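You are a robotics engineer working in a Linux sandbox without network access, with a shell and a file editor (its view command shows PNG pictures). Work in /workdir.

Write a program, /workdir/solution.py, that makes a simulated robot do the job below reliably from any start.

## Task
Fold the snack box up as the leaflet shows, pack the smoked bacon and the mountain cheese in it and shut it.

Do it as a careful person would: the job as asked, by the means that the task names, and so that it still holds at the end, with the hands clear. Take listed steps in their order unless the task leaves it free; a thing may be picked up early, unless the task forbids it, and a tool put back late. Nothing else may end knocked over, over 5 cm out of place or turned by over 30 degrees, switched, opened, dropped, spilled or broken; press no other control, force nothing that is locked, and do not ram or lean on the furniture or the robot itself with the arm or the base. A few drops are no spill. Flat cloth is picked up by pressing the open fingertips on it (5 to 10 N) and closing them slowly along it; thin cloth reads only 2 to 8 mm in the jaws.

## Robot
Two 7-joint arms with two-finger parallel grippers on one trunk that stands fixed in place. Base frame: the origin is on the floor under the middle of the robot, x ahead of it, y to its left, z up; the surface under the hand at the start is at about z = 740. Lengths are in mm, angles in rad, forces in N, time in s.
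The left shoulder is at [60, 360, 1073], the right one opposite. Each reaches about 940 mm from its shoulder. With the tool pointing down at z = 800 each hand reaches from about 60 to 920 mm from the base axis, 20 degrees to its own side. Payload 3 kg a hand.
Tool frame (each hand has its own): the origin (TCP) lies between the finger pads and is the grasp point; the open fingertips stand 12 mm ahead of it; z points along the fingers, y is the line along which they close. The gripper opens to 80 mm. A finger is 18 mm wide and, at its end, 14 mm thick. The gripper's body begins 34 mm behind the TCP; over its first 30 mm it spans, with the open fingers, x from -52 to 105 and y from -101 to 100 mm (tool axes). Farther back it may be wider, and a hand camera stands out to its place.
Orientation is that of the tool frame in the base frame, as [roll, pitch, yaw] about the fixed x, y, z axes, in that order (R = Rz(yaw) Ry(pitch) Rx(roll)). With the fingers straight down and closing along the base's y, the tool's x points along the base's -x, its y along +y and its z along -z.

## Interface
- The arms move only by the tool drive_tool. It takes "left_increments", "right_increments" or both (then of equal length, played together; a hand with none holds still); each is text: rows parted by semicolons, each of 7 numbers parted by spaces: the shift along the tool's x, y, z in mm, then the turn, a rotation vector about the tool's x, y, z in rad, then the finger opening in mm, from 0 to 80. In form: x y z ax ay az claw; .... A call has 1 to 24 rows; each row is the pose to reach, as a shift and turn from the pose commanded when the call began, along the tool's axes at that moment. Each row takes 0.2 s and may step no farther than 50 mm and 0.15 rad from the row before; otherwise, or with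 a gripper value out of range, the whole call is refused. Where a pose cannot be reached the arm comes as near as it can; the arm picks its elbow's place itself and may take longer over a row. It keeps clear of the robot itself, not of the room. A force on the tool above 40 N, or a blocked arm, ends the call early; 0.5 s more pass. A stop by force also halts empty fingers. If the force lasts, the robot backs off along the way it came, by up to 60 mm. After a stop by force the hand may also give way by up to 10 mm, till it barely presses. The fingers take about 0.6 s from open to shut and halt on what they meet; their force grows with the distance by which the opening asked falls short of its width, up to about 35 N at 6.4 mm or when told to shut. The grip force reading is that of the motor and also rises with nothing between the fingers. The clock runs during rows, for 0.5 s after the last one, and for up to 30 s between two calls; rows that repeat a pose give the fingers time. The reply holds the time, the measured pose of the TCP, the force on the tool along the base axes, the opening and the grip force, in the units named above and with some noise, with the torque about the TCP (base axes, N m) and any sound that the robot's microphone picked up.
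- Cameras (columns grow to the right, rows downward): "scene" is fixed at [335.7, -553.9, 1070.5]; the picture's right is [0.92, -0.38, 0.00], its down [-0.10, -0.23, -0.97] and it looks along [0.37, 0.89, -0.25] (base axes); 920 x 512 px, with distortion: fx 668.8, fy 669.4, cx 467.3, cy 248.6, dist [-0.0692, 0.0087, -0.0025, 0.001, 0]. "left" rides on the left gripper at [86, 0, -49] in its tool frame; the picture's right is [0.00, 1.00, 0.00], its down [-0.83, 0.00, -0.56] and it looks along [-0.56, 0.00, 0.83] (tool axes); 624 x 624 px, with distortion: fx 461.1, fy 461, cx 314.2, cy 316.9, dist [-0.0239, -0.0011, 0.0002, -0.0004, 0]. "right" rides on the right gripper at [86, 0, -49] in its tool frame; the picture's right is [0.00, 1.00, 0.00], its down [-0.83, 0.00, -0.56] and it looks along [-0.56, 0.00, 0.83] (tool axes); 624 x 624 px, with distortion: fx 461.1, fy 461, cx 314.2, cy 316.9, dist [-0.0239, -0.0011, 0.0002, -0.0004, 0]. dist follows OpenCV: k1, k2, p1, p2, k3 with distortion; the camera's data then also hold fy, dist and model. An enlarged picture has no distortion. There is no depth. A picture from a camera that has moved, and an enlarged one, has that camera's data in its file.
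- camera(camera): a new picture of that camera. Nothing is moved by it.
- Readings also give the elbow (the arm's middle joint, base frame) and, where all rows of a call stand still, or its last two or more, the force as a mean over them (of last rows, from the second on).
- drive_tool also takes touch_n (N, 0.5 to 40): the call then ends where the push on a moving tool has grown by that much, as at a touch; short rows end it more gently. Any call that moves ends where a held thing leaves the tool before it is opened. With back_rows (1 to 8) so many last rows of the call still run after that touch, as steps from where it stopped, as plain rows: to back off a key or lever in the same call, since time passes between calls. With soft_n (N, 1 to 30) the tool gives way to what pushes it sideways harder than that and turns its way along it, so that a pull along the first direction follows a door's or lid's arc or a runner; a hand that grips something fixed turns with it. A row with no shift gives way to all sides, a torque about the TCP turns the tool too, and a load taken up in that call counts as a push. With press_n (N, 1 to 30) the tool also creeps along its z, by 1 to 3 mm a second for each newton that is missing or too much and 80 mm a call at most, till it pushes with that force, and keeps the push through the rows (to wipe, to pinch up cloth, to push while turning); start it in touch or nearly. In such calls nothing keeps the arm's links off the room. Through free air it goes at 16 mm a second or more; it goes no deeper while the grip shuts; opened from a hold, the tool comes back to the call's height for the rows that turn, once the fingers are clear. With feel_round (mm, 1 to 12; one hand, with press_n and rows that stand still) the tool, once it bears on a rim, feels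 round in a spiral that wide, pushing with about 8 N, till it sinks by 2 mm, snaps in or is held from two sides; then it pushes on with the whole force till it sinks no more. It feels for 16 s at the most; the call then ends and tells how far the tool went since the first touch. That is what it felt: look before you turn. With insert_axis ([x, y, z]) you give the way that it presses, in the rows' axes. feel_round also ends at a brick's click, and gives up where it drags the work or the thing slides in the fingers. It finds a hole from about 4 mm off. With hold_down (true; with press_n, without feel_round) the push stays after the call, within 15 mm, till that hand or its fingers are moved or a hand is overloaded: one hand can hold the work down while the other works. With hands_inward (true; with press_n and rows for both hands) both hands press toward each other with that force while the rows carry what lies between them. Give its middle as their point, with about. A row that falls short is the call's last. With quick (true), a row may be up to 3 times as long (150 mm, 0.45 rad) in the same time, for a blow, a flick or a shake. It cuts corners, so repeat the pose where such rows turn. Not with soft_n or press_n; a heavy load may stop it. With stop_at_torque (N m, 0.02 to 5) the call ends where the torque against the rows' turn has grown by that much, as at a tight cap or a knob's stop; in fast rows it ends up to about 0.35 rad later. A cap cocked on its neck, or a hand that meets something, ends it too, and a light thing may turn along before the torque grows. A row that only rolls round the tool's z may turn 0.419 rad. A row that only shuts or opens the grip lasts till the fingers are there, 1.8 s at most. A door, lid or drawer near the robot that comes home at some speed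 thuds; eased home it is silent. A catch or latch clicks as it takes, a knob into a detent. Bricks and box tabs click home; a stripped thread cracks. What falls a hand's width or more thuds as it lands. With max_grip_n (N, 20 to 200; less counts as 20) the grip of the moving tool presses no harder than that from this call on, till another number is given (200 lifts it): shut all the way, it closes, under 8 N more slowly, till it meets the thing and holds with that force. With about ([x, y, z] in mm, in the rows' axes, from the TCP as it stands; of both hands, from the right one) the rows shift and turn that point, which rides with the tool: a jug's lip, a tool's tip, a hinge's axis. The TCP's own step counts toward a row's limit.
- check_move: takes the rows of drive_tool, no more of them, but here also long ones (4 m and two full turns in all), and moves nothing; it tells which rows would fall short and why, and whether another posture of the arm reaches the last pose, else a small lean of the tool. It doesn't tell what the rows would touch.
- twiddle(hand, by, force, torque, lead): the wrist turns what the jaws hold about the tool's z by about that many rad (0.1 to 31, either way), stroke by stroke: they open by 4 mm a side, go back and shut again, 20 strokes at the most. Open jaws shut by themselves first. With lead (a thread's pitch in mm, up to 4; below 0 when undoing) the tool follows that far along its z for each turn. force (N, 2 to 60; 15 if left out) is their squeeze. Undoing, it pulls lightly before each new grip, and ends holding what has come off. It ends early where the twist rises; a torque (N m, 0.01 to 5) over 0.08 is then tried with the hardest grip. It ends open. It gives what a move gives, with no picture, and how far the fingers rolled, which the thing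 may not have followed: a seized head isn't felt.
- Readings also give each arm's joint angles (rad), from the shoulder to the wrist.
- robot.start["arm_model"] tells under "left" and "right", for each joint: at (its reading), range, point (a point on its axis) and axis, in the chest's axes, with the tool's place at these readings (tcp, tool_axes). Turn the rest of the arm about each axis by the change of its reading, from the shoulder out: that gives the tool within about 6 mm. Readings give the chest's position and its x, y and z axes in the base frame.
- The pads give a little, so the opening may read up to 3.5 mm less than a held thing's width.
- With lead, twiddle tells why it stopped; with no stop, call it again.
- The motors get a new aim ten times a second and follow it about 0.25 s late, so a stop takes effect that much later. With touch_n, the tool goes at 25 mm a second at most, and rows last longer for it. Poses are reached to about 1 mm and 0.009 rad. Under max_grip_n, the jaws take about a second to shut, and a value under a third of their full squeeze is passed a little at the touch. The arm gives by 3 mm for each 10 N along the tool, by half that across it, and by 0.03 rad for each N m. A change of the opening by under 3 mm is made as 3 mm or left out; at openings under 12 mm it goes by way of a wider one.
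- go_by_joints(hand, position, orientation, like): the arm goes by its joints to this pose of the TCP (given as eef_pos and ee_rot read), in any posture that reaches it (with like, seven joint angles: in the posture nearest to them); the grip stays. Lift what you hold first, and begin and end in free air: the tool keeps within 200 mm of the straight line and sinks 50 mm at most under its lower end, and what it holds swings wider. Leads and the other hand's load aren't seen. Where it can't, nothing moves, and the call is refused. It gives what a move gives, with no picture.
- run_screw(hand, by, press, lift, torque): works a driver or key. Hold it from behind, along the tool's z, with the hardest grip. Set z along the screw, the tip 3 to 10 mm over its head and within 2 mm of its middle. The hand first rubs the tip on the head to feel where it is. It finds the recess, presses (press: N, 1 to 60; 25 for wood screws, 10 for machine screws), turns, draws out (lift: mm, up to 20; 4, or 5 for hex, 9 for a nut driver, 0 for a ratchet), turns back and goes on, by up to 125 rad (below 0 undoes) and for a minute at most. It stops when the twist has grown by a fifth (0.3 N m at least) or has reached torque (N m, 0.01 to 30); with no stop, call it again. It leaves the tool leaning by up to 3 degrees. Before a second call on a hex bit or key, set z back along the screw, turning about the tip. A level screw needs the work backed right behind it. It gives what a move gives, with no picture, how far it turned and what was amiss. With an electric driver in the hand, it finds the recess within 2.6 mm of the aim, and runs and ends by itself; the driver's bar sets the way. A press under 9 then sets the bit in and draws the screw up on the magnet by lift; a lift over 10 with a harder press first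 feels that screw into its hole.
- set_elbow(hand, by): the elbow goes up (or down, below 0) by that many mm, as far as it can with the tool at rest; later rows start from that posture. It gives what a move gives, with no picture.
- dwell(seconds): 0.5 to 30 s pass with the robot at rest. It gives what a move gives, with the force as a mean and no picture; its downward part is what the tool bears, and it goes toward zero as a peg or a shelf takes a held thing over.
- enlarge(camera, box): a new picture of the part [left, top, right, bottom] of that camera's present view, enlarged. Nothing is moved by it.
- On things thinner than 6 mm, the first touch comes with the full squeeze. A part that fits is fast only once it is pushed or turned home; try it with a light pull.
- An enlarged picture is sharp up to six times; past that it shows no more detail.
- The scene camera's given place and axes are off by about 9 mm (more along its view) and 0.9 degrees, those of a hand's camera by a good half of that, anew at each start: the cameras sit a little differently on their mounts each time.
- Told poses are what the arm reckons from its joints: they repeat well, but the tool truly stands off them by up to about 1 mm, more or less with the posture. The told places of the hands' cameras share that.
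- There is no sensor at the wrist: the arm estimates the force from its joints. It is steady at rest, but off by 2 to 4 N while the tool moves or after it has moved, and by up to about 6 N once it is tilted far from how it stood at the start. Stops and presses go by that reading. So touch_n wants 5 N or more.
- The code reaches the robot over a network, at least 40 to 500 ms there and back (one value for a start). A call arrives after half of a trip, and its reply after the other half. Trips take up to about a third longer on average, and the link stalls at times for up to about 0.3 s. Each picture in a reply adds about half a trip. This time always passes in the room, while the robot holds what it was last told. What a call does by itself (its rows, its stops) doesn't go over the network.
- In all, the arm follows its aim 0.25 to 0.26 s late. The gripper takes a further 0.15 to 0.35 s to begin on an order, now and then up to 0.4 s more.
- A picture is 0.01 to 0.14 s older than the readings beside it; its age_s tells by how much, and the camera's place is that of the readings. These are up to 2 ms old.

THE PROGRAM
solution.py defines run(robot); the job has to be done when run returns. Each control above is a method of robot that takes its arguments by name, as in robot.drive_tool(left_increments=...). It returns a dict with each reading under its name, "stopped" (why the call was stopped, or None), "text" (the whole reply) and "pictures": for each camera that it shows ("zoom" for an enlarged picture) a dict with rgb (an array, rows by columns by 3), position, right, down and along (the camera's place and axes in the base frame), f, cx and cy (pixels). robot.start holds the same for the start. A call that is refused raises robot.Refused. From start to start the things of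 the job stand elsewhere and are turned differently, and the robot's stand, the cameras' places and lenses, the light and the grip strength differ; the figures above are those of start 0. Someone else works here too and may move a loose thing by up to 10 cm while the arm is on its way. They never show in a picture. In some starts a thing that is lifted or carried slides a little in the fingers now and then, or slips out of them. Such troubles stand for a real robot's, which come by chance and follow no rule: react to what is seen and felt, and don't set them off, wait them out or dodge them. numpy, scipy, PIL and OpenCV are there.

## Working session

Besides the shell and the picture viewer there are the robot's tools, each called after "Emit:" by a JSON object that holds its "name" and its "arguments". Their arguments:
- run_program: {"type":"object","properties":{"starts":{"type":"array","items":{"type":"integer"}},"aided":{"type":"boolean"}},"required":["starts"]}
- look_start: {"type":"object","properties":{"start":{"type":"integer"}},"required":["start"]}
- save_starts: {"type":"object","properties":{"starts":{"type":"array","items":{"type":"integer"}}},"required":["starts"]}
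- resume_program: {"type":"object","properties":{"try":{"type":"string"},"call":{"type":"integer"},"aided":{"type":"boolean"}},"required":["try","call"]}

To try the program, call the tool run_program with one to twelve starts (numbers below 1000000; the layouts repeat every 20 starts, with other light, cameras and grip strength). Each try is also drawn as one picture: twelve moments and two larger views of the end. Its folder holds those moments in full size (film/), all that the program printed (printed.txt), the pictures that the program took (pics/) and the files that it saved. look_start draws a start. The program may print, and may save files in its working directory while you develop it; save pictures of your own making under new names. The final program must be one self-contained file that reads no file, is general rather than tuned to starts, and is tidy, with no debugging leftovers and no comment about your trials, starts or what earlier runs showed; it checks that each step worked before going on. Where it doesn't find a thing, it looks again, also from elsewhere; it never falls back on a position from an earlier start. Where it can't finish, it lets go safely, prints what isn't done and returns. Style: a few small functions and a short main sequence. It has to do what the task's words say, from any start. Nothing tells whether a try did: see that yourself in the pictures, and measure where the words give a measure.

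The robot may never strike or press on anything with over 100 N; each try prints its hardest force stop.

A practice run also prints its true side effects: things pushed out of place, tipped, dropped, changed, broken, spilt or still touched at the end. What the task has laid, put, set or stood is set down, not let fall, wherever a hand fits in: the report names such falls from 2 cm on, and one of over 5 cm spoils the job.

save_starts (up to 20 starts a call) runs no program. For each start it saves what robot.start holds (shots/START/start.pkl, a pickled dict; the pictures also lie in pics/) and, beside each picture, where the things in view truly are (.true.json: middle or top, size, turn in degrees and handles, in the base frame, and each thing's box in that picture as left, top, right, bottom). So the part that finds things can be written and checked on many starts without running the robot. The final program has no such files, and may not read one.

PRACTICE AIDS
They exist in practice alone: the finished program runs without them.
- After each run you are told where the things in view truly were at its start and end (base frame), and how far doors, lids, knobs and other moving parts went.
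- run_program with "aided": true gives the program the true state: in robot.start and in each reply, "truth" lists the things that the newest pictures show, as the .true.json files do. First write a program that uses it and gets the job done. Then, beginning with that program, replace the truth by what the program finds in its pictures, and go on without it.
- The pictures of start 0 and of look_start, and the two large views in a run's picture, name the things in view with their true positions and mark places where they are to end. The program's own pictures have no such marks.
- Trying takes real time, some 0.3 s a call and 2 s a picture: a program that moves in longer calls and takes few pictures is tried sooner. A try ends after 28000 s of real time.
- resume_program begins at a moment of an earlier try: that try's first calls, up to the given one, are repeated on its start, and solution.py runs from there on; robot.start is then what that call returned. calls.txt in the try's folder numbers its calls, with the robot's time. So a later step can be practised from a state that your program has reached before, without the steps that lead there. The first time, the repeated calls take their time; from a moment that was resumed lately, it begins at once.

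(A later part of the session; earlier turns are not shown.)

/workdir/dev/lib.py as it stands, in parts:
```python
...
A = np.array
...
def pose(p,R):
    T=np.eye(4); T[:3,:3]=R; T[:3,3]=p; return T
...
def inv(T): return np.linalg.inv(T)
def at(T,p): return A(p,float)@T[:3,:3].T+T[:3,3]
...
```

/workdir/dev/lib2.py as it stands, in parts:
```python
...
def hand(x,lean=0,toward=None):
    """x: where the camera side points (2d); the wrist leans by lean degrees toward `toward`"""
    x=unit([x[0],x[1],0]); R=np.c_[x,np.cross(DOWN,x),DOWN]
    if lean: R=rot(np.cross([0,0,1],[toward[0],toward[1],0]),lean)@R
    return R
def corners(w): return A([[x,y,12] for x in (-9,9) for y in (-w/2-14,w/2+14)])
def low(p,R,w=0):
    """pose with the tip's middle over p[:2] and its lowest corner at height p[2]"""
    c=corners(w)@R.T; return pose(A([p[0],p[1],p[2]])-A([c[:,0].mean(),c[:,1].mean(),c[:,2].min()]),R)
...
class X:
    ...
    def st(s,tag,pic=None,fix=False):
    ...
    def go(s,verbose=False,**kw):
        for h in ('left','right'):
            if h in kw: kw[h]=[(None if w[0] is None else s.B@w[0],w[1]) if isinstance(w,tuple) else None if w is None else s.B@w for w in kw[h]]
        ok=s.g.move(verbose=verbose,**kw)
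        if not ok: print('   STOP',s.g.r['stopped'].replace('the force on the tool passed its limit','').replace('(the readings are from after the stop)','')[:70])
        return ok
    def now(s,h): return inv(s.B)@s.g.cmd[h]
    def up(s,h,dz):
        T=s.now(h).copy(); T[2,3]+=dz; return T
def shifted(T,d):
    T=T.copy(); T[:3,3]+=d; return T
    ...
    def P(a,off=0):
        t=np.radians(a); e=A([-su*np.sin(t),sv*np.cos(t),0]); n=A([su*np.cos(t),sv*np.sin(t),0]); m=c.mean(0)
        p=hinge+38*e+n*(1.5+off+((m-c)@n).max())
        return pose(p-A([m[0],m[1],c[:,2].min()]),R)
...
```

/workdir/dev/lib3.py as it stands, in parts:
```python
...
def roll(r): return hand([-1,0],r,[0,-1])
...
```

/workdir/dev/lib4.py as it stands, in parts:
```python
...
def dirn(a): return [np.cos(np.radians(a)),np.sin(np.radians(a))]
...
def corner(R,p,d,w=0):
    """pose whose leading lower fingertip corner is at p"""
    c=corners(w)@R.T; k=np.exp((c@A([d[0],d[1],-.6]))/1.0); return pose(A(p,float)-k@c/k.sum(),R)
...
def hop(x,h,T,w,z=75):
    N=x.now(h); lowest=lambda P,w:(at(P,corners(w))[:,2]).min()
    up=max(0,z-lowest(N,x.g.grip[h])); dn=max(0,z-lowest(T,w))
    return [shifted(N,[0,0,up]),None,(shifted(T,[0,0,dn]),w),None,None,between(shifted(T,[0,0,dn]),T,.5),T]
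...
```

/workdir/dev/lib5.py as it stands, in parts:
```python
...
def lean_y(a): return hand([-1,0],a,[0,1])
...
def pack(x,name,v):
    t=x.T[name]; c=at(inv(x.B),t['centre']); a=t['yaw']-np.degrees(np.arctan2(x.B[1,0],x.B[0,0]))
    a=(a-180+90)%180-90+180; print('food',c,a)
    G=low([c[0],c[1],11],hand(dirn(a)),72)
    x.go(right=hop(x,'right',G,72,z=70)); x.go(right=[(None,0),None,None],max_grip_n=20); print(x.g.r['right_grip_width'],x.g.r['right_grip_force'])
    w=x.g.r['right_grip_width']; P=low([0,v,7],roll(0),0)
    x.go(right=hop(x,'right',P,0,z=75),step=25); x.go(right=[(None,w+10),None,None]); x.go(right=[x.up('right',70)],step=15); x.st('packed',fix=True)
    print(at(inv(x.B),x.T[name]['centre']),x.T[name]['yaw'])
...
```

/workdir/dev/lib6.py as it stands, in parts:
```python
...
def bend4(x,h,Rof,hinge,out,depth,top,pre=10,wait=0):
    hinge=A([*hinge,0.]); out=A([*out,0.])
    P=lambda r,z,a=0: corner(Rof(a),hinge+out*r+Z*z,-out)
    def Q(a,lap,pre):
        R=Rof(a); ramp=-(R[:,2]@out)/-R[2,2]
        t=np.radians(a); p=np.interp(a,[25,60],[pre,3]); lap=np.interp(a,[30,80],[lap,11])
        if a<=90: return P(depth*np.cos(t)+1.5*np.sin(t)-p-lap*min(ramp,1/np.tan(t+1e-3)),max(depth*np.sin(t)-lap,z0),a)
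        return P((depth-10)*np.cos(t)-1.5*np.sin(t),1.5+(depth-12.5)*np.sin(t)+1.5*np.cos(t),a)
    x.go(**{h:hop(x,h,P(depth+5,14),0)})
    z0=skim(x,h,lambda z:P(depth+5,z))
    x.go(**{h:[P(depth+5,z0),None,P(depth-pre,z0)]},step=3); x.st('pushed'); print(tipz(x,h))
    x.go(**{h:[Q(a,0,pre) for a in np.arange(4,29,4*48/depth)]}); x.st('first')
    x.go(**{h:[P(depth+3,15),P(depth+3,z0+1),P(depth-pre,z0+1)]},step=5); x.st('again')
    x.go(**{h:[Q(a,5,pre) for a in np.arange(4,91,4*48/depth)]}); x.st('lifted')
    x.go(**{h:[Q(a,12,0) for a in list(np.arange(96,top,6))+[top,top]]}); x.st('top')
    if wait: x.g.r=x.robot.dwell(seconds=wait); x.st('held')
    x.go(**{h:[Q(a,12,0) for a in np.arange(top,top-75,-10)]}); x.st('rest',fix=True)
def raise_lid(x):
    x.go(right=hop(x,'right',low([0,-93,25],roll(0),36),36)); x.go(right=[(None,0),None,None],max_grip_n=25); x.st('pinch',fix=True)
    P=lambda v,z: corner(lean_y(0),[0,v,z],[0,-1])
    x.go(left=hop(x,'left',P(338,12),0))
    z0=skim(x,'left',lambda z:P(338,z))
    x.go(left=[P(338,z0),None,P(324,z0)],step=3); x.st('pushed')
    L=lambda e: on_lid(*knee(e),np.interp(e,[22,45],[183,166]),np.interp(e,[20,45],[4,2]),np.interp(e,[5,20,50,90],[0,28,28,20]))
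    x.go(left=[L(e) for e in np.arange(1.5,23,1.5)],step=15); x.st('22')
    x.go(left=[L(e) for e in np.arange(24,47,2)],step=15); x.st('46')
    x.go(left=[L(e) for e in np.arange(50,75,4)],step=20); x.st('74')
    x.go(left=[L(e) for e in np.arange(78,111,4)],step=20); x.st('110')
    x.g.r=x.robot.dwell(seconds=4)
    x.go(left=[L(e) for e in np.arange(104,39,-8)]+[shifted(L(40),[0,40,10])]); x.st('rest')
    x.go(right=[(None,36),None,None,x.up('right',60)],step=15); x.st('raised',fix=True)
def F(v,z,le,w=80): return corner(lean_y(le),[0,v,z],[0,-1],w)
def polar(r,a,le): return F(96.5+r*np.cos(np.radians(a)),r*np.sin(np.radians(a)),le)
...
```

```bash
cd /workdir
grep -n "block\|camera\|-52" dev/arm.py | head; cat >> dev/lib6.py <<'EOF'
def lid_pt(bw,l,d):
    b,e=np.radians([bw,bw+l]); t=A([0,np.cos(e),np.sin(e)]); n=A([0,np.sin(e),-np.cos(e)])
    return A([0,96.5+48*np.cos(b),1.5+48*np.sin(b)])+d*t,n
def on_back(bw,l,d,le,pre=2):
    p,n=lid_pt(bw,l,d); R=lean_y(le); T=F(p[1],p[2],le)
    c=at(T,corners(80)); c=c[np.argsort(c[:,1])[:2]]; c=np.r_[c,c+14*R[:,1]*np.sign(R[1,1])]
    return shifted(T,n*(1.5-pre-((c-p)@n).min()))
def on_flap(e,th,r,pre=3,le=45):
    h,_=lid_pt(90,e-90,183); a=np.radians(e+th); t=A([0,np.cos(a),np.sin(a)]); n=A([0,np.sin(a),-np.cos(a)])
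    R=hand([0,1],le,[0,-1]); c=corners(80)@R.T; p=h+r*t
    return pose(p-c.mean(0)+n*(1.5-pre-((c-c.mean(0))@n).min()),R)
def shut(x):
    S=corner(hand([0,1],58,[0,-1]),[0,-99,43],[0,1],80)
    x.go(right=hop(x,'right',shifted(S,[0,-12,0]),80,z=60)+[None,S]); x.st('stop')
    x.go(left=[(shifted(polar(198,35,30),[0,20,0]),80),None,None],step=20)
    x.go(left=[polar(np.interp(a,[55,75],[198,190]),a,np.interp(a,[55,80],[30,40])) for a in np.arange(35,81,5)],step=15); x.st('S1')
    x.go(left=[F(131,80,40)],step=10); x.st('S2')
    K=lambda s: on_back(45+47*s,52-10*s,48+16*s,40)
    for a in (0,.33,.66):
        x.go(left=[K(s) for s in np.linspace(a,a+.34,5)],step=8); x.st('S3')
    arc=lambda e: on_back(90,e-90,np.interp(e,[134,160],[64,90]),np.interp(e,[134,160,180],[40,25,15]))
    x.go(left=[arc(e) for e in np.arange(134,149,2)],step=15); x.st('148')
    x.go(left=[arc(e) for e in np.arange(150,155,2)],step=15); x.st('154')
    x.go(right=[shifted(S,[0,-50,0]),shifted(S,[0,-50,70])],step=15)
    x.go(left=[arc(e) for e in np.arange(156,161,2)],right=[on_flap(160,40,30,-8)],step=15); x.st('160')
    x.go(right=[on_flap(160,th,26) for th in np.arange(45,111,5)],step=8); x.st('flap in')
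    for a,b in ((161,166),(167,171)):
        es=np.arange(a,b+.1,1)
        x.go(left=[arc(e) for e in es],right=[on_flap(e,270-e,np.interp(e,[164,171],[26,18])) for e in es]); x.st('e %d'%b)
    x.go(right=[shifted(x.now('right'),[0,-40,10])],step=8); x.st('R off')
    x.go(left=[arc(e) for e in np.arange(172,181,2)]); x.st('180')
    x.go(left=[x.up('left',-6),None,None],step=2); x.st('press')
    x.go(left=[shifted(x.up('left',150),[0,20,0])],right=[shifted(x.up('right',80),[0,-60,0])],step=10); x.st('off')
    x.g.r=x.robot.dwell(seconds=20); x.st('later','left')
EOF
cat > dev/e17.py <<'EOF'
QUIET=False
def run(robot):
    x=X(robot)
    bend4(x,'left',lambda a:lean_y(np.interp(a,[30,90],[0,22])),(50,327.5),(0,1),40,120,wait=0,pre=8)
    x.go(left=[x.up('left',60),low([50,400,80],lean_y(0))]); x.go(right=[x.up('right',80)]); x.st('creased',fix=True)
    raise_lid(x)
    x.st('food','scene')
    pack(x,'smoked bacon',42); pack(x,'mountain cheese',-25)
    shut(x)
EOF
python - <<'EOF'
import re
s=open('/workdir/dev/lib6.py').read()
s=s.replace("x.go(left=hop(x,'left',P(338,12),0))","x.go(left=hop(x,'left',P(362,12),0))").replace("lambda z:P(338,z)","lambda z:P(362,z)").replace("[P(338,z0),None,P(324,z0)]","[P(362,z0+1),None,P(324,z0+1)]")
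s=s.replace("np.arange(top,top-75,-10)","np.arange(top,min(top-75,top*.45),-10)")
open('/workdir/dev/lib6.py','w').write(s)
EOF
cat dev/lib.py dev/lib2.py dev/lib3.py dev/lib4.py dev/lib5.py dev/lib6.py dev/e17.py > solution.py
```

```text
(no output)
```

Emit:
{"name": "resume_program", "arguments": {"try": "041_start6", "call": 106, "aided": true}}

```text
start 6: the program ran to its end; ended at 484 s after 55 calls; force stops 7, the hardest at 74 N; side effects: snack board was pushed out of place; picture: runs/048_start6/film.png
truly, at the start (base frame, mm): snack box middle [680.0, 127.0, 741.0], turned 0.0 degrees; smoked bacon middle [702.0, -226.0, 757.0], turned -87.0 degrees; snack box inside top [680.0, 129.0, 743.0], turned 0.0 degrees; mountain cheese middle [610.0, -231.0, 757.0], turned -87.0 degrees; snack box left back ear middle [564.0, 247.0, 741.0], turned to 0.0 degrees (shut 90.0, open 0.0); snack box left side middle [565.0, 127.0, 741.0], turned to 0.0 degrees (shut 90.0, open 0.0); snack box back wall middle [680.0, 248.0, 741.0], turned to -0.0 degrees (shut 90.0, open 0.0); snack box left lid wing middle [573.0, 366.0, 741.0], turned to 0.0 degrees (shut 90.0, open 0.0); picnic board middle [656.0, -228.0, 744.0], turned -87.0 degrees; snack box lid middle [679.0, 364.0, 741.0], turned to 0.0 degrees (shut 90.0, open 0.0); snack box left front ear middle [566.0, 4.0, 741.0], turned to -0.0 degrees (shut 90.0, open 0.0); snack box inner wall middle [682.0, -48.0, 741.0], turned to 0.0 degrees (shut 90.0, open 0.0); snack box right back ear middle [795.0, 248.0, 741.0], turned to 0.0 degrees (shut 90.0, open 0.0); snack box front wall middle [681.0, 7.0, 741.0], turned to -0.0 degrees (shut 90.0, open 0.0); snack box wall top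 middle [681.0, -21.0, 741.0], turned to -0.0 degrees (shut 90.0, open 0.0); snack box right side middle [796.0, 128.0, 741.0], turned to 0.0 degrees (shut 90.0, open 0.0)
truly, at the end (base frame, mm): snack box middle [575.0, -215.0, 741.0], turned 2.0 degrees; smoked bacon middle [570.0, -167.0, 752.0], turned 3.0 degrees; snack box inside top [575.0, -213.0, 743.0], turned 2.0 degrees; mountain cheese middle [574.0, -231.0, 752.0], turned 3.0 degrees; snack box lid flap middle [563.0, 70.0, 867.0], turned to 80.9 degrees (shut 90.0, open 0.0); snack box wall top middle [579.0, -308.0, 790.0], turned to 82.4 degrees (shut 90.0, open 0.0); snack box inner wall middle [579.0, -304.0, 767.0], turned to 96.7 degrees (shut 90.0, open 0.0); snack box front wall middle [579.0, -311.0, 766.0], turned to 89.4 degrees (shut 90.0, open 0.0); snack box lid middle [566.0, 5.0, 797.0], turned to 33.0 degrees (shut 90.0, open 0.0); snack box right lid wing middle [654.0, 0.0, 814.0], turned to 86.2 degrees (shut 90.0, open 0.0); snack box left lid wing middle [479.0, -7.0, 814.0], turned to 90.2 degrees (shut 90.0, open 0.0); snack box left side middle [483.0, -218.0, 766.0], turned to 88.9 degrees (shut 90.0, open 0.0); snack box right side middle [667.0, -211.0, 766.0], turned to 88.9 degrees (shut 90.0, open 0.0); snack box left back ear middle [506.0, -124.0, 766.0], turned to 89.2 degrees (shut 90.0, open 0.0); snack box right back ear middle [636.0, -118.0, 766.0], turned to 88.7 degrees (shut 90.0, open 0.0); snack box back wall middle [570.0, -94.0, 743.0], turned to 2.4 degrees (shut 90.0, open 0.0)
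truly, parts that move: snack box left back ear turns from 90 (shut) to 0 (open) degrees: 0 at the start, 0 to 89.7 on the way, 89.2 at the end; snack box left side turns from 90 (shut) to 0 (open) degrees: 0 at the start, 0 to 89 on the way, 88.9 at the end; snack box back wall turns from 90 (shut) to 0 (open) degrees: -0 at the start, -0 to 14.9 on the way, 2.4 at the end; snack box left lid wing turns from 90 (shut) to 0 (open) degrees: 0 at the start, 0 to 90.3 on the way, 90.2 at the end; snack box lid turns from 90 (shut) to 0 (open) degrees: 0 at the start, 0 to 92.3 on the way, 33 at the end; snack box left front ear turns from 90 (shut) to 0 (open) degrees: -0 at the start, -0 to -0 on the way, -0 at the end; snack box inner wall turns from 90 (shut) to 0 (open) degrees: 0 at the start, 0 to 96.7 on the way, 96.7 at the end; snack box right back ear turns from 90 (shut) to 0 (open) degrees: 0 at the start, 0 to 89.2 on the way, 88.7 at the end
428 S1 bw=2 fw=90 lbe=90 llw=90 ls=89 l=64 lf=74 rbe=89 rlw=86 wt=83 [567.3 -27.7] -2.0 tilt 0 [ 2.1  1.5 -1.4] [-0.3 -1.7  5. ]
   STOP stopped in row 4 (left hand):  at 50 N ; the commanded pose is now the
  430 S2 fw=90 lbe=90 llw=90 ls=89 l=59 lf=83 rbe=89 rlw=86 wt=83 [569.2 -29.7] -2.0 tilt 0 [2.  1.8 2. ] [ 0.4 -1.8  1.2]
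   STOP stopped in row 5 (left hand):  at 48 N ; the commanded pose is now the
  431 S3 fw=90 lbe=90 llw=90 ls=89 l=53 lf=91 rbe=89 rlw=86 wt=83 [571.1 -35.3] -2.0 tilt 0 [0.9 1.1 1.5] [1.1 0.7 2.5]
   STOP stopped in row 5 (left hand):  at 47 N ; the commanded pose is now the
  433 S3 fw=90 lbe=90 llw=90 ls=89 l=50 lf=95 rbe=89 rlw=86 wt=83 [571.8 -40.6] -2.0 tilt 0 [1.5 1.9 1.9] [ 1.3 -1.3  2.7]
   STOP stopped in row 5 (left hand):  at 49 N ; the commanded pose is now the
  435 S3 fw=90 lbe=90 llw=90 ls=89 l=48 lf=98 rbe=89 rlw=86 wt=83 [573.3 -47.3] -2.0 tilt 0 [2.6 0.8 0.7] [0.1 1.6 3.8]
   STOP stopped in row 4 (left hand):  at 52 N ; the commanded pose is now the
  436 148 fw=90 lbe=89 llw=90 ls=89 l=47 lf=99 rbe=89 rlw=86 wt=82 [575.2 -55.7] -2.0 tilt 0 [2.5 1.7 2.7] [ 0.4 -1.1  4.9]
   STOP stopped in row 4 (left hand):  at 57 N ; the commanded pose is now the
  438 154 fw=90 lbe=89 llw=90 ls=89 l=48 lf=102 rbe=89 rlw=86 wt=82 [576.1 -63.3] -2.0 tilt 0 [2.9 2.6 0.9] [ 0.4 -0.3  5.1]
  444 160 fw=89 lbe=89 llw=90 ls=89 l=26 lf=128 rbe=89 rlw=86 wt=82 [ 574.3 -218.6] 2.0 tilt 0 [0.5 2.3 0.9] [-1.8 -0.2  1.4]
  448 flap in fw=89 lbe=89 llw=90 ls=89 l=26 lf=128 rbe=89 rlw=86 wt=82 [ 574.3 -218.6] 2.0 tilt 0 [-0.6  1.5  1.3] [0.6 0.9 2.6]
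  450 e 166 fw=89 lbe=89 llw=90 ls=89 l=24 lf=132 rbe=89 rlw=86 wt=82 [ 574.2 -220.4] 2.0 tilt 0 [0.  1.5 2. ] [0.2 0.6 2.7]
  452 e 171 fw=89 lbe=89 llw=90 ls=89 l=22 lf=133 rbe=89 rlw=86 wt=82 [ 574.1 -223.7] 2.0 tilt 0 [0.9 1.8 0.7] [0.1 1.5 3.4]
  454 R off fw=89 lbe=89 llw=90 ls=89 l=22 lf=133 rbe=89 rlw=86 wt=82 [ 574.1 -223.7] 2.0 tilt 0 [0.5 1.7 0.7] [-0.7  0.7  2.8]
  456 180 fw=89 lbe=89 llw=90 ls=89 l=20 lf=137 rbe=89 rlw=86 wt=82 [ 574.5 -228.7] 2.0 tilt 0 [0.7 0.8 0.1] [-0.6  0.7  2.8]
  458 press fw=89 lbe=89 llw=90 ls=89 l=18 lf=138 rbe=89 rlw=86 wt=82 [ 574.9 -230.5] 2.0 tilt 0 [1.2 0.8 1.5] [-0.7  0.7  2.8]
  462 off bw=2 fw=89 lbe=89 llw=90 ls=89 l=33 lf=81 rbe=89 rlw=86 wt=82 [ 575.1 -214.5] 2.0 tilt 0 [ 1.5 -0.1 -2.3] [-0.7  1.7  2.9]
  483 later bw=2 fw=89 lbe=89 llw=90 ls=89 l=33 lf=81 rbe=89 rlw=86 rs=89 wt=82 [ 575.2 -214.6] 2.0 tilt 0 [ 1.  -0.2 -2.6] [-0.7  1.6  2.8]
```

```bash
cd /workdir; head -28 runs/048_start6/printed.txt | sed 's/fw=[0-9]* //; s/lbe=[0-9]* //; s/rbe=[0-9]* //; s/ls=[0-9]* //; s/rs=[0-9]* //; s/wt=[0-9]* //; s/iw=[0-9]* //' | cut -c1-150; awk '$2>335 && $2<365' runs/048_start6/calls.txt
```

```text
  312 start llw=90 rlw=86 [567.1 -27. ] 0.0 tilt 0 [ 0.3 -0.9 -0.5] [-2.8 -2.3 19.8]
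   sag 0.36 contact 0.26 [-1.   0.8  5.4]
  322 pushed llw=90 rlw=86 [566.8 -27.5] -1.0 tilt 0 [ 2.7 10.3 -0.7] [-3.  -3.2 19.5]
0.650772219166809
  324 first llw=90 lf=26 rlw=86 [566.6 -27.5] -1.0 tilt 0 [ 3.5  6.8 -2.6] [-3.3 -3.6 20.1]
  327 again llw=90 lf=8 rlw=86 [566.6 -27.7] -1.0 tilt 0 [1.3 7.4 0.1] [-2.7 -3.1 19.3]
  332 lifted llw=90 lf=86 rlw=86 [566.1 -28. ] -1.0 tilt 0 [0.5 5.2 1.2] [-2.1 -4.2 19.4]
  334 top llw=90 lf=119 rlw=86 [566.1 -28. ] -1.0 tilt 0 [-0.9  3.   3.4] [-2.1 -3.4 19.3]
  337 rest llw=90 lf=62 rlw=86 [566.1 -28. ] -1.0 tilt 0 [ 0.6 -1.2 -0.2] [-2.3 -3.2 19.3]
  340 creased llw=90 lf=62 rlw=86 [565.8 -28.4] -1.0 tilt 0 [ 0.8 -1.3 -1. ] [0.2 1.  2.8]
  348 pinch llw=90 lf=62 rlw=86 [566.8 -28.5] -2.0 tilt 0 [ 0.4 -1.3 -1.2] [ 1.5 -0.3  3.3]
   sag -0.06 contact 0.17 [-1.9 -0.6  6.2]
  359 pushed llw=90 lf=109 rlw=86 [566.9 -29.8] -2.0 tilt 0 [0.4 4.5 0.2] [ 0.9 -5.4  3.2]
  362 22 bw=12 llw=90 l=10 lf=62 rlw=86 [566.6 -28.6] -2.0 tilt 1 [ 1.7  0.  -3.5] [ 0.2 -1.8  2.3]
  366 46 bw=4 llw=90 l=47 lf=62 rlw=86 [566.8 -29.7] -2.0 tilt 0 [1.2 3.5 0.7] [ 0.2 -4.7  2.4]
  368 74 bw=15 llw=90 l=66 lf=62 rlw=86 [566.8 -28.4] -2.0 tilt 2 [ 0.4  1.5 -2.8] [ 0.3 -1.1  3.6]
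  371 110 bw=14 llw=90 l=92 lf=65 rlw=86 [567.  -28.6] -2.0 tilt 0 [0.9 0.9 0.2] [ 0.7 -0.7  2.3]
  379 rest llw=90 l=31 lf=62 rlw=86 [566.8 -28.6] -2.0 tilt 0 [ 1.  -1.9 -1.5] [1.4 0.1 2.4]
  382 raised llw=90 l=32 lf=62 rlw=86 [566.8 -28.6] -2.0 tilt 0 [ 0.5 -1.8 -1.4] [-1.   1.7  1.8]
  382 food llw=90 l=32 lf=62 rlw=86 [566.8 -28.6] -2.0 tilt 0 [ 0.5 -1.8 -1.4] [-1.   1.7  1.8]
food [ 140.9 -193.4   17. ] 94.67368678573979
   STOP stopped in row 17 (right hand):  at 74 N ; the commanded pose is now t
50.0 17.9
  399 packed llw=90 l=32 lf=62 rlw=86 [566.8 -28.6] -2.0 tilt 0 [ 0.6 -0.3 -1.8] [-0.2  0.7  3.4]
[-2.1 42.6 12. ] -2.0
food [  50.1 -201.    17. ] 94.69882903274106
51.9 16.7
  416 packed llw=90 l=32 lf=62 rlw=86 [566.8 -28.6] -2.0 tilt 0 [ 0.3 -0.2 -1.3] [0.1 1.3 1.4]
115 336.7 s drive_tool
116 339.0 s drive_tool
117 340.4 s drive_tool
118 345.0 s drive_tool
119 348.0 s drive_tool
120 350.8 s drive_tool
121 353.1 s drive_tool
122 354.6 s drive_tool
123 358.6 s drive_tool
124 362.5 s drive_tool
```

```bash
cd /workdir
cat >> dev/lib6.py <<'EOF'
def flap_grip(e,th,r=22):
    h,_=lid_pt(.52*e,.48*e,183); a=np.radians(e+th)
    return pose(h+r*A([0,np.cos(a),np.sin(a)]),lean_y(90-e-th))
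def raise_lid(x):
    x.go(right=hop(x,'right',low([0,-93,25],roll(0),36),36)); x.go(right=[(None,0),None,None],max_grip_n=25); x.st('pinch',fix=True)
    G=flap_grip(0,80,24)
    x.go(left=hop(x,'left',shifted(G,[0,6,40]),44)); x.go(left=[shifted(G,[0,4,0]),(G,0),None,None],step=8,max_grip_n=20); x.st('flap')
    L=lambda e: flap_grip(e,np.interp(e,[0,90],[80,35]),24)
    for a,b in ((2,21),(24,45),(48,69),(72,93)):
        x.go(left=[L(e) for e in np.arange(a,b,4)],step=20); x.st('e %d'%b)
    x.g.r=x.robot.dwell(seconds=4)
    x.go(left=[L(e) for e in np.arange(88,37,-6)]); x.st('rest')
    T=x.now('left'); x.go(left=[(None,40),None,None,shifted(T,-60*T[:3,2])],step=15)
    x.go(right=[(None,36),None,None,x.up('right',60)],left=[shifted(x.now('left'),[0,100,0])],step=15); x.st('raised',fix=True)
def pack(x,name,v):
    t=x.T[name]; c=at(inv(x.B),t['centre']); a=t['yaw']-np.degrees(np.arctan2(x.B[1,0],x.B[0,0]))
    a=(a-180+90)%180-90+180
    G=low([c[0],c[1],12],hand(dirn(a)),72)
    x.go(right=hop(x,'right',shifted(G,[0,0,24]),72,z=70)); x.go(right=[G,(None,0),None,None],step=6,max_grip_n=20)
    w=x.g.r['right_grip_width']; P=low([0,v,8],roll(0),0)
    x.go(right=hop(x,'right',shifted(P,[0,0,20]),0,z=75),step=25); x.go(right=[P,(None,w+10),None,None],step=5); x.go(right=[x.up('right',70)],step=15); x.st('packed',fix=True)
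EOF
python - <<'EOF'
s=open('/workdir/dev/lib6.py').read()
i=s.rindex("    x.go(left=[(shifted(polar(198,35,30),[0,20,0]),80),None,None],step=20)")
j=s.index("    x.go(left=[F(131,80,40)],step=10)",i)
s=s[:i]+"""    x.go(left=[(shifted(polar(205,18,30),[0,50,60]),80),None,shifted(polar(205,18,30),[0,50,0]),None,polar(205,18,30)],step=20); x.st('under')
    x.go(left=[polar(np.interp(a,[40,75],[205,195]),a,np.interp(a,[18,30],[30,40])) for a in np.arange(21,81,3.9)],step=15); x.st('S1')
"""+s[j:]
s=s.replace("x.go(left=[K(s) for s in np.linspace(a,a+.34,5)],step=8); x.st('S3')","ok=x.go(left=[K(s) for s in np.linspace(a,a+.34,5)],step=8); x.st('S3')\n        if not ok: return")
open('/workdir/dev/lib6.py','w').write(s)
EOF
cat > dev/e18.py <<'EOF'
QUIET=True
def run(robot):
    x=X(robot)
    raise_lid(x)
    x.st('food','scene')
    pack(x,'smoked bacon',42); pack(x,'mountain cheese',-25)
    shut(x)
EOF
cat dev/lib.py dev/lib2.py dev/lib3.py dev/lib4.py dev/lib5.py dev/lib6.py dev/e18.py > solution.py
```

```text
(no output)
```

Emit:
{"name": "resume_program", "arguments": {"try": "048_start6", "call": 117, "aided": true}}

```text
start 6: the program ran to its end; ended at 485 s after 43 calls; force stops 0; side effects: none; picture: runs/049_start6/film.png
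truly, at the start (base frame, mm): snack box middle [680.0, 127.0, 741.0], turned 0.0 degrees; smoked bacon middle [702.0, -226.0, 757.0], turned -87.0 degrees; snack box inside top [680.0, 129.0, 743.0], turned 0.0 degrees; mountain cheese middle [610.0, -231.0, 757.0], turned -87.0 degrees; snack box left back ear middle [564.0, 247.0, 741.0], turned to 0.0 degrees (shut 90.0, open 0.0); snack box left side middle [565.0, 127.0, 741.0], turned to 0.0 degrees (shut 90.0, open 0.0); snack box back wall middle [680.0, 248.0, 741.0], turned to -0.0 degrees (shut 90.0, open 0.0); snack box left lid wing middle [573.0, 366.0, 741.0], turned to 0.0 degrees (shut 90.0, open 0.0); picnic board middle [656.0, -228.0, 744.0], turned -87.0 degrees; snack box lid middle [679.0, 364.0, 741.0], turned to 0.0 degrees (shut 90.0, open 0.0); snack box left front ear middle [566.0, 4.0, 741.0], turned to -0.0 degrees (shut 90.0, open 0.0); snack box inner wall middle [682.0, -48.0, 741.0], turned to 0.0 degrees (shut 90.0, open 0.0); snack box right back ear middle [795.0, 248.0, 741.0], turned to 0.0 degrees (shut 90.0, open 0.0); snack box front wall middle [681.0, 7.0, 741.0], turned to -0.0 degrees (shut 90.0, open 0.0); snack box wall top middle [681.0, -21.0, 741.0], turned to -0.0 degrees (shut 90.0, open 0.0); snack box right side middle [796.0, 128.0, 741.0], turned to 0.0 degrees (shut 90.0, open 0.0)
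truly, at the end (base frame, mm): snack box middle [565.0, -30.0, 741.0], turned -1.0 degrees; snack box inside top [565.0, -29.0, 743.0], turned -1.0 degrees; snack box wall top middle [563.0, -124.0, 790.0], turned to 83.1 degrees (shut 90.0, open 0.0); snack box front wall middle [563.0, -127.0, 766.0], turned to 89.4 degrees (shut 90.0, open 0.0); snack box inner wall middle [563.0, -120.0, 767.0], turned to 96.0 degrees (shut 90.0, open 0.0); snack box lid middle [565.0, -24.0, 786.0], turned to 94.1 degrees (shut 90.0, open 0.0); snack box back wall middle [566.0, 67.0, 766.0], turned to 88.0 degrees (shut 90.0, open 0.0); snack box lid flap middle [563.0, -116.0, 763.0], turned to 85.8 degrees (shut 90.0, open 0.0); snack box left front ear middle [501.0, -123.0, 766.0], turned to 89.6 degrees (shut 90.0, open 0.0); picnic board middle [656.0, -228.0, 744.0], turned -87.0 degrees; snack box right lid wing middle [653.0, -28.0, 767.0], turned to 87.8 degrees (shut 90.0, open 0.0); snack box left lid wing middle [478.0, -25.0, 767.0], turned to 90.1 degrees (shut 90.0, open 0.0); snack box right side middle [657.0, -32.0, 766.0], turned to 89.5 degrees (shut 90.0, open 0.0); snack box left side middle [473.0, -29.0, 766.0], turned to 89.5 degrees (shut 90.0, open 0.0); leaflet middle [950.0, 117.0, 873.0], turned -94.0 degrees
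truly, parts that move: snack box left back ear turns from 90 (shut) to 0 (open) degrees: 0 at the start, 0 to 90.1 on the way, 89.4 at the end; snack box left side turns from 90 (shut) to 0 (open) degrees: 0 at the start, 0 to 89.5 on the way, 89.5 at the end; snack box back wall turns from 90 (shut) to 0 (open) degrees: -0 at the start, -0.1 to 90.5 on the way, 88 at the end; snack box left lid wing turns from 90 (shut) to 0 (open) degrees: 0 at the start, 0 to 90.3 on the way, 90.1 at the end; snack box lid turns from 90 (shut) to 0 (open) degrees: 0 at the start, 0 to 94.1 on the way, 94.1 at the end; snack box left front ear turns from 90 (shut) to 0 (open) degrees: -0 at the start, -0 to 89.6 on the way, 89.6 at the end; snack box inner wall turns from 90 (shut) to 0 (open) degrees: 0 at the start, 0 to 96 on the way, 96 at the end; snack box right back ear turns from 90 (shut) to 0 (open) degrees: 0 at the start, 0 to 90.1 on the way, 89.4 at the end
565.6 -27.6] -1.0 tilt 0 [ 0.5  0.8 -1. ] [ 0.3 -2.4  1.8]
  361 e 69 bw=35 llw=90 l=32 lf=47 rlw=86 [565.8 -27.6] -1.0 tilt 0 [ 1.1 -0.6 -0.6] [ 0.2 -1.6  2.5]
  363 e 93 bw=46 llw=90 l=45 lf=36 rlw=86 [566.2 -27.6] -1.0 tilt 0 [ 2.7 -0.9  0.9] [-1.4  0.   3.7]
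  371 rest bw=19 llw=90 l=22 lf=60 rlw=86 [565.8 -27.4] -1.0 tilt 0 [-0.5 -2.1  0.4] [0.5 0.  2.8]
  376 raised bw=18 llw=90 l=20 lf=60 rlw=86 [565.8 -27.4] -1.0 tilt 0 [ 1.4 -2.3 -0.5] [0.7 0.9 0.6]
  376 food llw=90 l=20 lf=60 rlw=86 [565.7 -27.4] -1.0 tilt 0 [ 1.4 -2.3 -0.5] [0.7 0.9 0.6]
  396 packed bw=18 llw=90 l=20 lf=60 rlw=86 [565.8 -27.4] -1.0 tilt 0 [ 0.8 -1.2 -0.3] [ 2.1 -0.4  0.8]
  413 packed bw=18 llw=90 l=20 lf=60 [565.8 -27.4] -1.0 tilt 0 [ 0.5 -0.4 -1. ] [0.6 1.9 0.1]
  418 stop llw=90 l=19 lf=60 rlw=86 [565.7 -24.4] -1.0 tilt 0 [ 0.3 -1.  -0.5] [0.2 0.3 1.8]
  422 under llw=90 l=34 lf=66 rlw=86 [565.7 -26.4] -1.0 tilt 0 [0.7 4.9 3.5] [ 0.  -1.1  3.3]
  427 S1 bw=47 llw=90 l=44 lf=62 rlw=86 [565.8 -23.8] -1.0 tilt 0 [1.2 0.9 0.1] [0.6 1.3 3. ]
  430 S2 bw=44 llw=90 l=51 rlw=86 [565.6 -24. ] -1.0 tilt 0 [-0.1  2.7  2.8] [0.6 0.8 2.8]
  432 S3 bw=68 llw=90 l=43 rlw=86 [565.4 -24.4] -1.0 tilt 0 [ 2.2  1.3 -1.3] [0.4 0.1 2.9]
  434 S3 bw=81 llw=90 l=42 rlw=86 [565.4 -24.4] -1.0 tilt 0 [ 1.2  2.2 -0.7] [ 0.4 -0.1  2.9]
  436 S3 bw=90 llw=90 l=47 lf=61 rlw=86 [565.6 -24.4] -1.0 tilt 0 [ 0.7  1.9 -0.5] [0.5 0.3 2.8]
  439 148 bw=90 llw=90 l=59 lf=61 rlw=87 [565.6 -24.6] -1.0 tilt 0 [2.6 1.5 0.8] [ 0.5 -0.3  2.8]
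  440 154 bw=90 llw=90 l=65 lf=61 rlw=87 [565.6 -24.6] -1.0 tilt 0 [2.2 2.1 1.2] [ 0.5 -0.4  2.6]
  445 160 bw=90 llw=90 l=69 lf=61 rlw=87 [565.4 -30.2] -1.0 tilt 0 [0.2 1.1 0.2] [0.  0.2 2. ]
  449 flap in bw=86 llw=90 l=74 lf=111 rlw=87 [565.2 -29.6] -1.0 tilt 0 [0.2 4.8 0.5] [ 0.4 -2.6  0.3]
  451 e 166 bw=88 llw=90 l=77 lf=107 rlw=87 [565.2 -29.6] -1.0 tilt 0 [0.7 3.5 5.2] [-1.3 -1.9  1.5]
  453 e 171 bw=86 llw=90 l=84 lf=102 rlw=87 [565.2 -29.6] -1.0 tilt 0 [0.7 2.9 4.2] [ 0.  -1.2  3.6]
  455 R off bw=87 llw=90 l=84 lf=91 rlw=87 [565.2 -29.6] -1.0 tilt 0 [1.8 1.9 3.1] [1.3 4.6 2.3]
  457 180 bw=88 llw=90 l=92 lf=88 rlw=88 [564.6 -30.4] -1.0 tilt 0 [1.2 0.9 3.5] [1.3 4.1 2.3]
  459 press bw=88 llw=90 l=94 lf=86 rlw=88 [564.6 -30.4] -1.0 tilt 0 [-0.3 -1.9  8.9] [1.3 4.1 2.3]
  463 off bw=88 llw=90 l=94 lf=86 rlw=88 [564.6 -30.4] -1.0 tilt 0 [ 1.1 -1.4 -2. ] [-1.1  2.3  1.8]
  484 later bw=88 llw=90 l=94 lf=86 rlw=88 [564.7 -30.3] -1.0 tilt 0 [ 1.  -1.3 -1.8] [-1.2  2.3  1.9]
```

View /workdir/runs/049_start6/film.png

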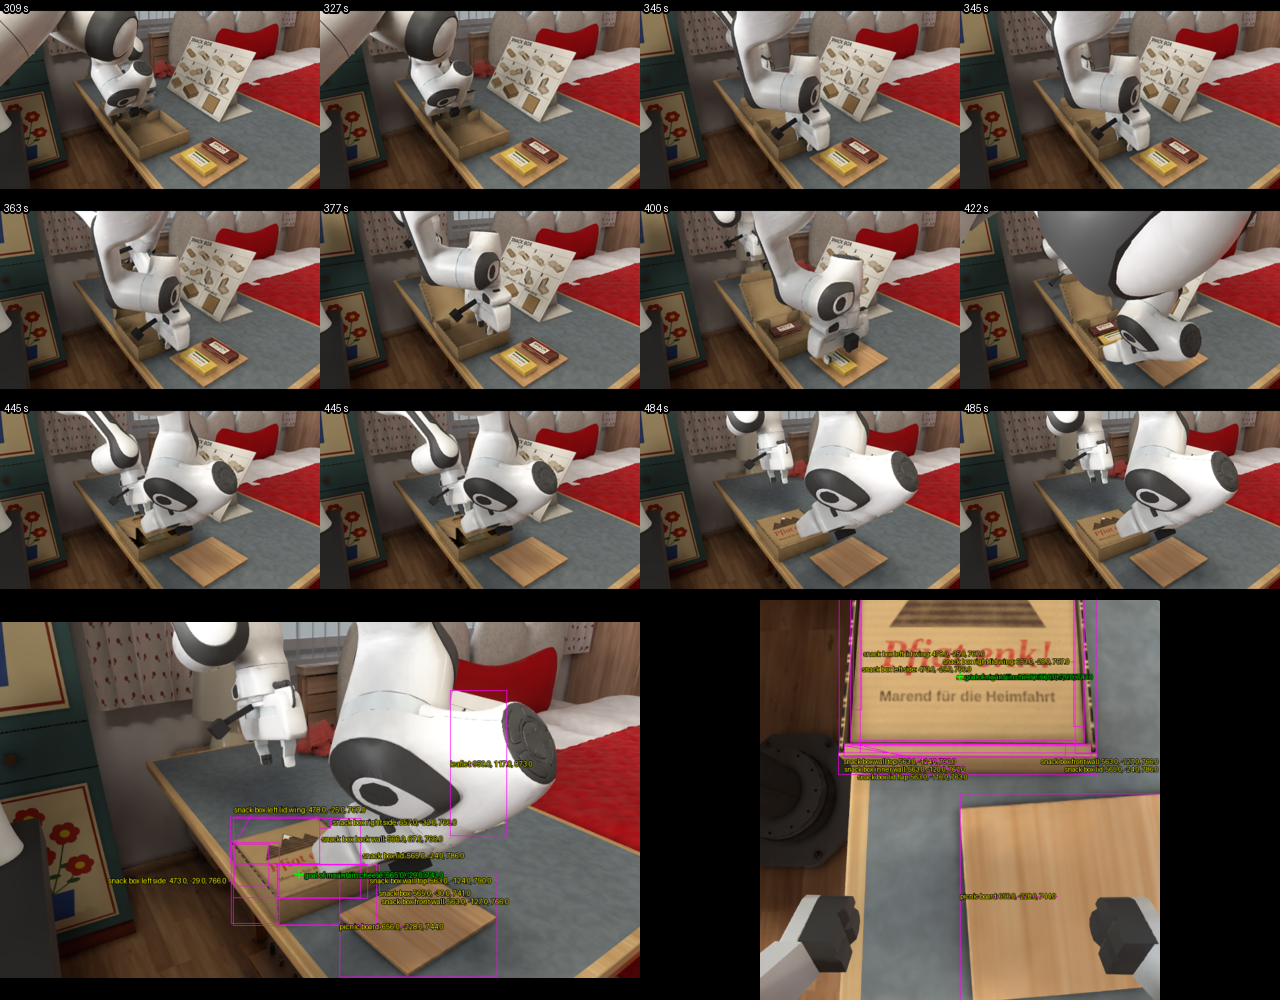

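```bash
cd /workdir; head -8 runs/049_start6/printed.txt | cut -c1-140; cat vis.py; cat dev/arm.py; cat dev/t6.py | head -60; cat dev/lays.py; ls shots/0 shots/0/pics
```

```text
  340 start llw=90 lf=62 rlw=86 [565.8 -28.4] -1.0 tilt 0 [ 0.8 -1.3 -1. ] [0.2 1.  2.8]
  348 pinch llw=90 lf=62 rlw=86 [565.8 -27.4] -1.0 tilt 0 [ 0.4 -1.4 -1.3] [ 1.3 -0.7  3.7]
  354 flap llw=90 lf=62 rlw=86 [565.8 -27.4] -1.0 tilt 0 [ 0.6 -0.2 -0.1] [ 1.5 -0.6  3.5]
  357 e 21 bw=9 llw=90 l=9 lf=72 rlw=86 [565.6 -27.6] -1.0 tilt 0 [ 0.2  0.7 -1.8] [ 0.5 -3.4  2.5]
  359 e 45 bw=24 llw=90 l=20 lf=59 rlw=86 [565.6 -27.6] -1.0 tilt 0 [ 0.5  0.8 -1. ] [ 0.3 -2.4  1.8]
  361 e 69 bw=35 llw=90 l=32 lf=47 rlw=86 [565.8 -27.6] -1.0 tilt 0 [ 1.1 -0.6 -0.6] [ 0.2 -1.6  2.5]
  363 e 93 bw=46 llw=90 l=45 lf=36 rlw=86 [566.2 -27.6] -1.0 tilt 0 [ 2.7 -0.9  0.9] [-1.4  0.   3.7]
  371 rest bw=19 llw=90 l=22 lf=60 rlw=86 [565.8 -27.4] -1.0 tilt 0 [-0.5 -2.1  0.4] [0.5 0.  2.8]
import cv2,numpy as np,json
def load(f):
    p=json.load(open(f[:-4]+'.json')); p={k:(np.array(v) if isinstance(v,list) else v) for k,v in p.items()}; p['rgb']=cv2.imread(f)[...,::-1]; return p
def proj(p,P):
    Q=(P-p['position'])@np.array([p['right'],p['down'],p['along']]).T
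    a=Q[...,0]/Q[...,2]; b=Q[...,1]/Q[...,2]; k=p.get('dist',np.zeros(5)); r=a*a+b*b; g=1+k[0]*r+k[1]*r*r
    u=p['f']*(a*g+2*k[2]*a*b+k[3]*(r+2*a*a))+p['cx']; v=p.get('fy',p['f'])*(b*g+k[2]*(r+2*b*b)+2*k[3]*a*b)+p['cy']
    u=np.where((Q[...,2]<5)|(r>2),-1,u)
    return np.stack([u,v],-1)
def plane(p,o,e1,e2,r1,r2,s,grid=10):
    a=np.arange(r1[0],r1[1],s); b=np.arange(r2[0],r2[1],s)
    P=np.array(o,float)+a[None,:,None]*np.array(e1)+b[:,None,None]*np.array(e2)
    uv=proj(p,P).astype('f4'); im=cv2.remap(np.ascontiguousarray(p['rgb'][...,::-1]),uv[...,0],uv[...,1],cv2.INTER_CUBIC)
    if grid:
        ov=im.copy()
        for x in np.arange(np.ceil(r1[0]/grid)*grid,r1[1],grid):
            c=int(round((x-r1[0])/s)); cv2.line(ov,(c,0),(c,im.shape[0]),(255,255,255),1)
            if x%(2*grid)==0: cv2.putText(im,'%d'%x,(c-10,12),0,.4,(0,255,0),1)
        for y in np.arange(np.ceil(r2[0]/grid)*grid,r2[1],grid):
            c=int(round((y-r2[0])/s)); cv2.line(ov,(0,c),(im.shape[1],c),(255,255,255),1)
            if y%(2*grid)==0: cv2.putText(im,'%d'%y,(0,c+4),0,.4,(0,255,0),1)
        im=cv2.addWeighted(im,.8,ov,.2,0)
    return im
import numpy as np,pickle
from scipy.spatial.transform import Rotation as Rot
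M=pickle.load(open('/workdir/shots/6/start.pkl','rb'))['arm_model']
CH=np.array([0,0,1073.])
def rv(a,t):
    K=np.array([[0,-a[2],a[1]],[a[2],0,-a[0]],[-a[1],a[0],0]]); return np.eye(3)+np.sin(t)*K+(1-np.cos(t))*K@K
class Arm:
    def __init__(s,h):
        m=M[h]; s.h=h; s.q0=np.array(m['at']); s.P=np.array(m['point'])+CH; s.Ax=np.array(m['axis']); s.Ax/=np.linalg.norm(s.Ax,axis=1)[:,None]
        s.lim=np.array(m['range']); s.T0=np.eye(4); s.T0[:3,3]=m['tcp']+CH; s.T0[:3,:3]=Rot.from_matrix(np.array(m['tool_axes']).T).as_matrix()
        P,Ax=s.P,s.Ax; W=P[4]; a5=Ax[4]*np.sign(Ax[4]@(W-P[3])); a6=Ax[5]*(-1 if h=="left" else 1); z=s.T0[:3,2]
        C=[(0,P[0]-[0,0,320],P[0],65),(2,P[1]-70*Ax[1],P[1]+70*Ax[1],60),(3,P[1],P[2],58),(4,P[3]-55*Ax[3],P[3]+55*Ax[3],58),(4,P[3],W-310*a5,58),(5,W-310*a5,W-225*a5,55),
           (5,W-210*a5+45*a6,W-60*a5+95*a6,34),(5,W+30*a6,W+88*a6,48),(6,W-5*a6,W+20*a6,48),(6,W,P[6]-107*z,45),(6,P[6]-120*z,P[6]-40*z,45)]
        s.S=[];
        for k,a,b,r in C:
            for t in np.linspace(0,1,max(2,int(np.linalg.norm(b-a)/15)+1)): s.S.append((k,*(a+(b-a)*t),r))
        t=lambda p: s.T0[:3,:3]@p+s.T0[:3,3]
        H=[(0,y,zz,31) for y in np.linspace(-72,72,11) for zz in (-63,-85)]+[(-34,y,zz,19) for y in (-12,12) for zz in (-60,-80)]+[(90,0,-60,24),(65,0,-72,9),(50,0,-80,9),(40,0,-85,9),(40,0,-128,28)]
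        for x,y,zz,r in H: s.S.append((7,*t([x,y,zz]),r))
        s.S=np.array(s.S); s.k=s.S[:,0].astype(int)
    def fk(s,q):
        Ts=[np.eye(4)]
        for i in range(7):
            R=rv(s.Ax[i],q[i]-s.q0[i]); D=np.eye(4); D[:3,:3]=R; D[:3,3]=s.P[i]-R@s.P[i]; Ts.append(Ts[-1]@D)
        return np.array(Ts)
    def tool(s,q): return s.fk(q)[7]@s.T0
    def swivel(s,q,Ts=None):
        Ts=s.fk(q) if Ts is None else Ts; e=Ts[3,:3,:3]@s.P[3]+Ts[3,:3,3]-s.P[0]; w=Ts[4,:3,:3]@s.P[4]+Ts[4,:3,3]-s.P[0]
        w/=np.linalg.norm(w); l=np.cross([0,0,1],w); l/=np.linalg.norm(l); return np.degrees(np.arctan2(e@l,e@np.cross(w,l)))
    def ik(s,G,q,sw=None,it=60):
        q=q.copy()
        for n in range(it):
            Ts=s.fk(q); T=Ts[7]@s.T0
            e=np.r_[(G[:3,3]-T[:3,3])/300,Rot.from_matrix(G[:3,:3]@T[:3,:3].T).as_rotvec()]
            a=np.einsum('kij,kj->ki',Ts[:7,:3,:3],s.Ax); p=np.einsum('kij,kj->ki',Ts[:7,:3,:3],s.P)+Ts[:7,:3,3]
            J=np.c_[np.cross(a,T[:3,3]-p)/300,a].T
            if sw is not None:
                s0=s.swivel(q,Ts); g=np.array([(s.swivel(q+1e-4*np.eye(7)[i])-s0)/1e-4 if i<4 else 0 for i in range(7)])*np.pi/180
                J=np.r_[J,.1*g[None]]; e=np.r_[e,.1*np.radians(sw-s0)]
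            if np.abs(e).max()<3e-4: break
            d=J.T@np.linalg.solve(J@J.T+1e-4*np.eye(len(e)),e); d*=min(1,.25/np.abs(d).max())
            q=np.clip(q+d,s.lim[:,0],s.lim[:,1])
        T=s.tool(q); return q,np.linalg.norm(G[:3,3]-T[:3,3])+300*Rot.from_matrix(G[:3,:3]@T[:3,:3].T).magnitude()
    def spheres(s,q):
        Ts=s.fk(q)[s.k]; return np.einsum('kij,kj->ki',Ts[:,:3,:3],s.S[:,1:4])+Ts[:,:3,3],s.S[:,4]
ARM={h:Arm(h) for h in ('left','right')}
def clear(ql,qr):
    a,ra=ARM['left'].spheres(ql); b,rb=ARM['right'].spheres(qr); D=np.linalg.norm(a[:,None]-b[None],axis=2)-ra[:,None]-rb[None]
    i,j=np.unravel_index(D.argmin(),D.shape); return D[i,j],ARM['left'].k[i],ARM['right'].k[j]
from t1 import *
exec(open('/workdir/dev/lib3.py').read())
from lays import *
def place(k):
    b=things(k)['picnic board']; P=A([[sx*75,sy*95] for sx in (-1,1) for sy in (-1,1)])@rot([0,0,1],b['yaw'])[:2,:2].T+b['centre'][:2]
    return EDGE[k]+105,P[:,1].max()+245
PL={k:place(k) for k in (0,3,17,8,4,9,12,6)}
def seed(h,T):
    a=ARM[h]; d=T[:2,3]-a.P[0][:2]; s=-1 if h=='left' else 1; q=a.q0.copy(); q[0]=s*np.arctan2(d[1],d[0]); q[2]=0; q[1]=.5; q[3]=2.1; q[5]=.5; q[4]=0
    return q
def solve(h,T,sw=None):
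    a=ARM[h]; best=None; sw={'left':3,'right':-15}[h] if sw is None else sw
    for d in (0,1.5,-1.5,-3):
        q=seed(h,T); q[6]=d; T0=a.tool(q)
        for s in (.33,.66,1): q,e=a.ik(between(T0,T,s),q,sw,25)
        if best is None or e<best[1]: best=q,e
        if e<1: break
    return best
def test(name,L,R,pl=PL,sw=(None,None)):
    o=[]
    for n,b in pl.items():
        B=pose([b[0],b[1],740],np.eye(3)); ql,el=solve('left',B@L,sw[0]); qr,er=solve('right',B@R,sw[1]); c=clear(ql,qr)
        o.append('%4.0f(%d%d)'%c if el+er<2 else ' F%s%-5.0f'%('L' if el>er else 'R',el+er))
    print(name.ljust(20),' '.join(o))
if __name__=='__main__':
    print({k:np.round(v).tolist() for k,v in PL.items()})
    D0=hand([-1,0])
    test('far 0',tip(LP,[143,20,0],[-1,0]),low([-50,-20,0],RP,80))
    test('far 90',tip(LP,[90,20,36],[-1,0]),low([-50,-20,0],RP,80))
    test('far top',tip(LP,[60,20,26],[-1,0]),low([-50,-20,0],RP,80))
    R5=rot([0,-1,0],5)@RP
    test('near 0',low([-10,42,0],LV,80),tip(R5,[-143,-55,-6],[1,0]))
    test('near 90',low([-10,42,0],LV,80),tip(R5,[-90,-55,36],[1,0]))
    test('near top',low([-10,42,0],LV,80),tip(R5,[-60,-55,26],[1,0]))
    for u in (-60,60): test('fear %d'%u,low([-10,120,0],LV,80),low([u,-62,27],RD))
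    for u in (-60,60): test('bear %d'%u,low([u,62,27],LD),low([0,-150,0],RP,80))
    test('fear far',low([-10,120,0],LV,80),low([125,-130,27],RD))
    for vh in (45,125):
        L=low([0,vh,0],D0,80)
        test('%d D0 0'%vh,L,tip(D0,[-49,-200,0],[0,1]))
        for u in (-49,49):
          for roll in (12,28):
            R=hand([-1,0],roll,[0,-1])
            test('%d r%d u%d 60'%(vh,roll,u),L,tip(R,[u,-140,88],[0,1]))
            test('%d r%d u%d hi'%(vh,roll,u),L,tip(R,[u,-90,95],[0,1]))
            test('%d r%d u%d mid'%(vh,roll,u),L,tip(R,[u,-52,55],[0,1]))
import json,glob,numpy as np
EDGE=[490,335,425,475,350,435,470,395,305,465,400,405,325,455,355,420,420,505,405,310]
def things(k):
    T={}
    for f in sorted(glob.glob('/workdir/shots/%d/pics/*.true.json'%k)):
        j=json.load(open(f))
        for t in (j if isinstance(j,list) else j.get('things',j.get('truth'))): T[t['name']]=t
    return T
if __name__=='__main__':
    for k in range(20):
        T=things(k); b=T.get('picnic board'); s=T.get('snack box'); l=T.get('leaflet')
        f=lambda t: '-' if t is None else '%4.0f %4.0f %4.0f'%(*t['centre'][:2],t['yaw'])
        print(k,EDGE[k],'| box',f(s),'| board',f(b),b and b['size'],'| leaf',f(l),'| bacon',f(T.get('smoked bacon')),'| cheese',f(T.get('mountain cheese')))
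shots/0:
pics
start.pkl

shots/0/pics:
000_left.json
000_left.png
000_left.true.json
000_right.json
000_right.png
000_right.true.json
000_scene.json
000_scene.png
000_scene.true.json
```

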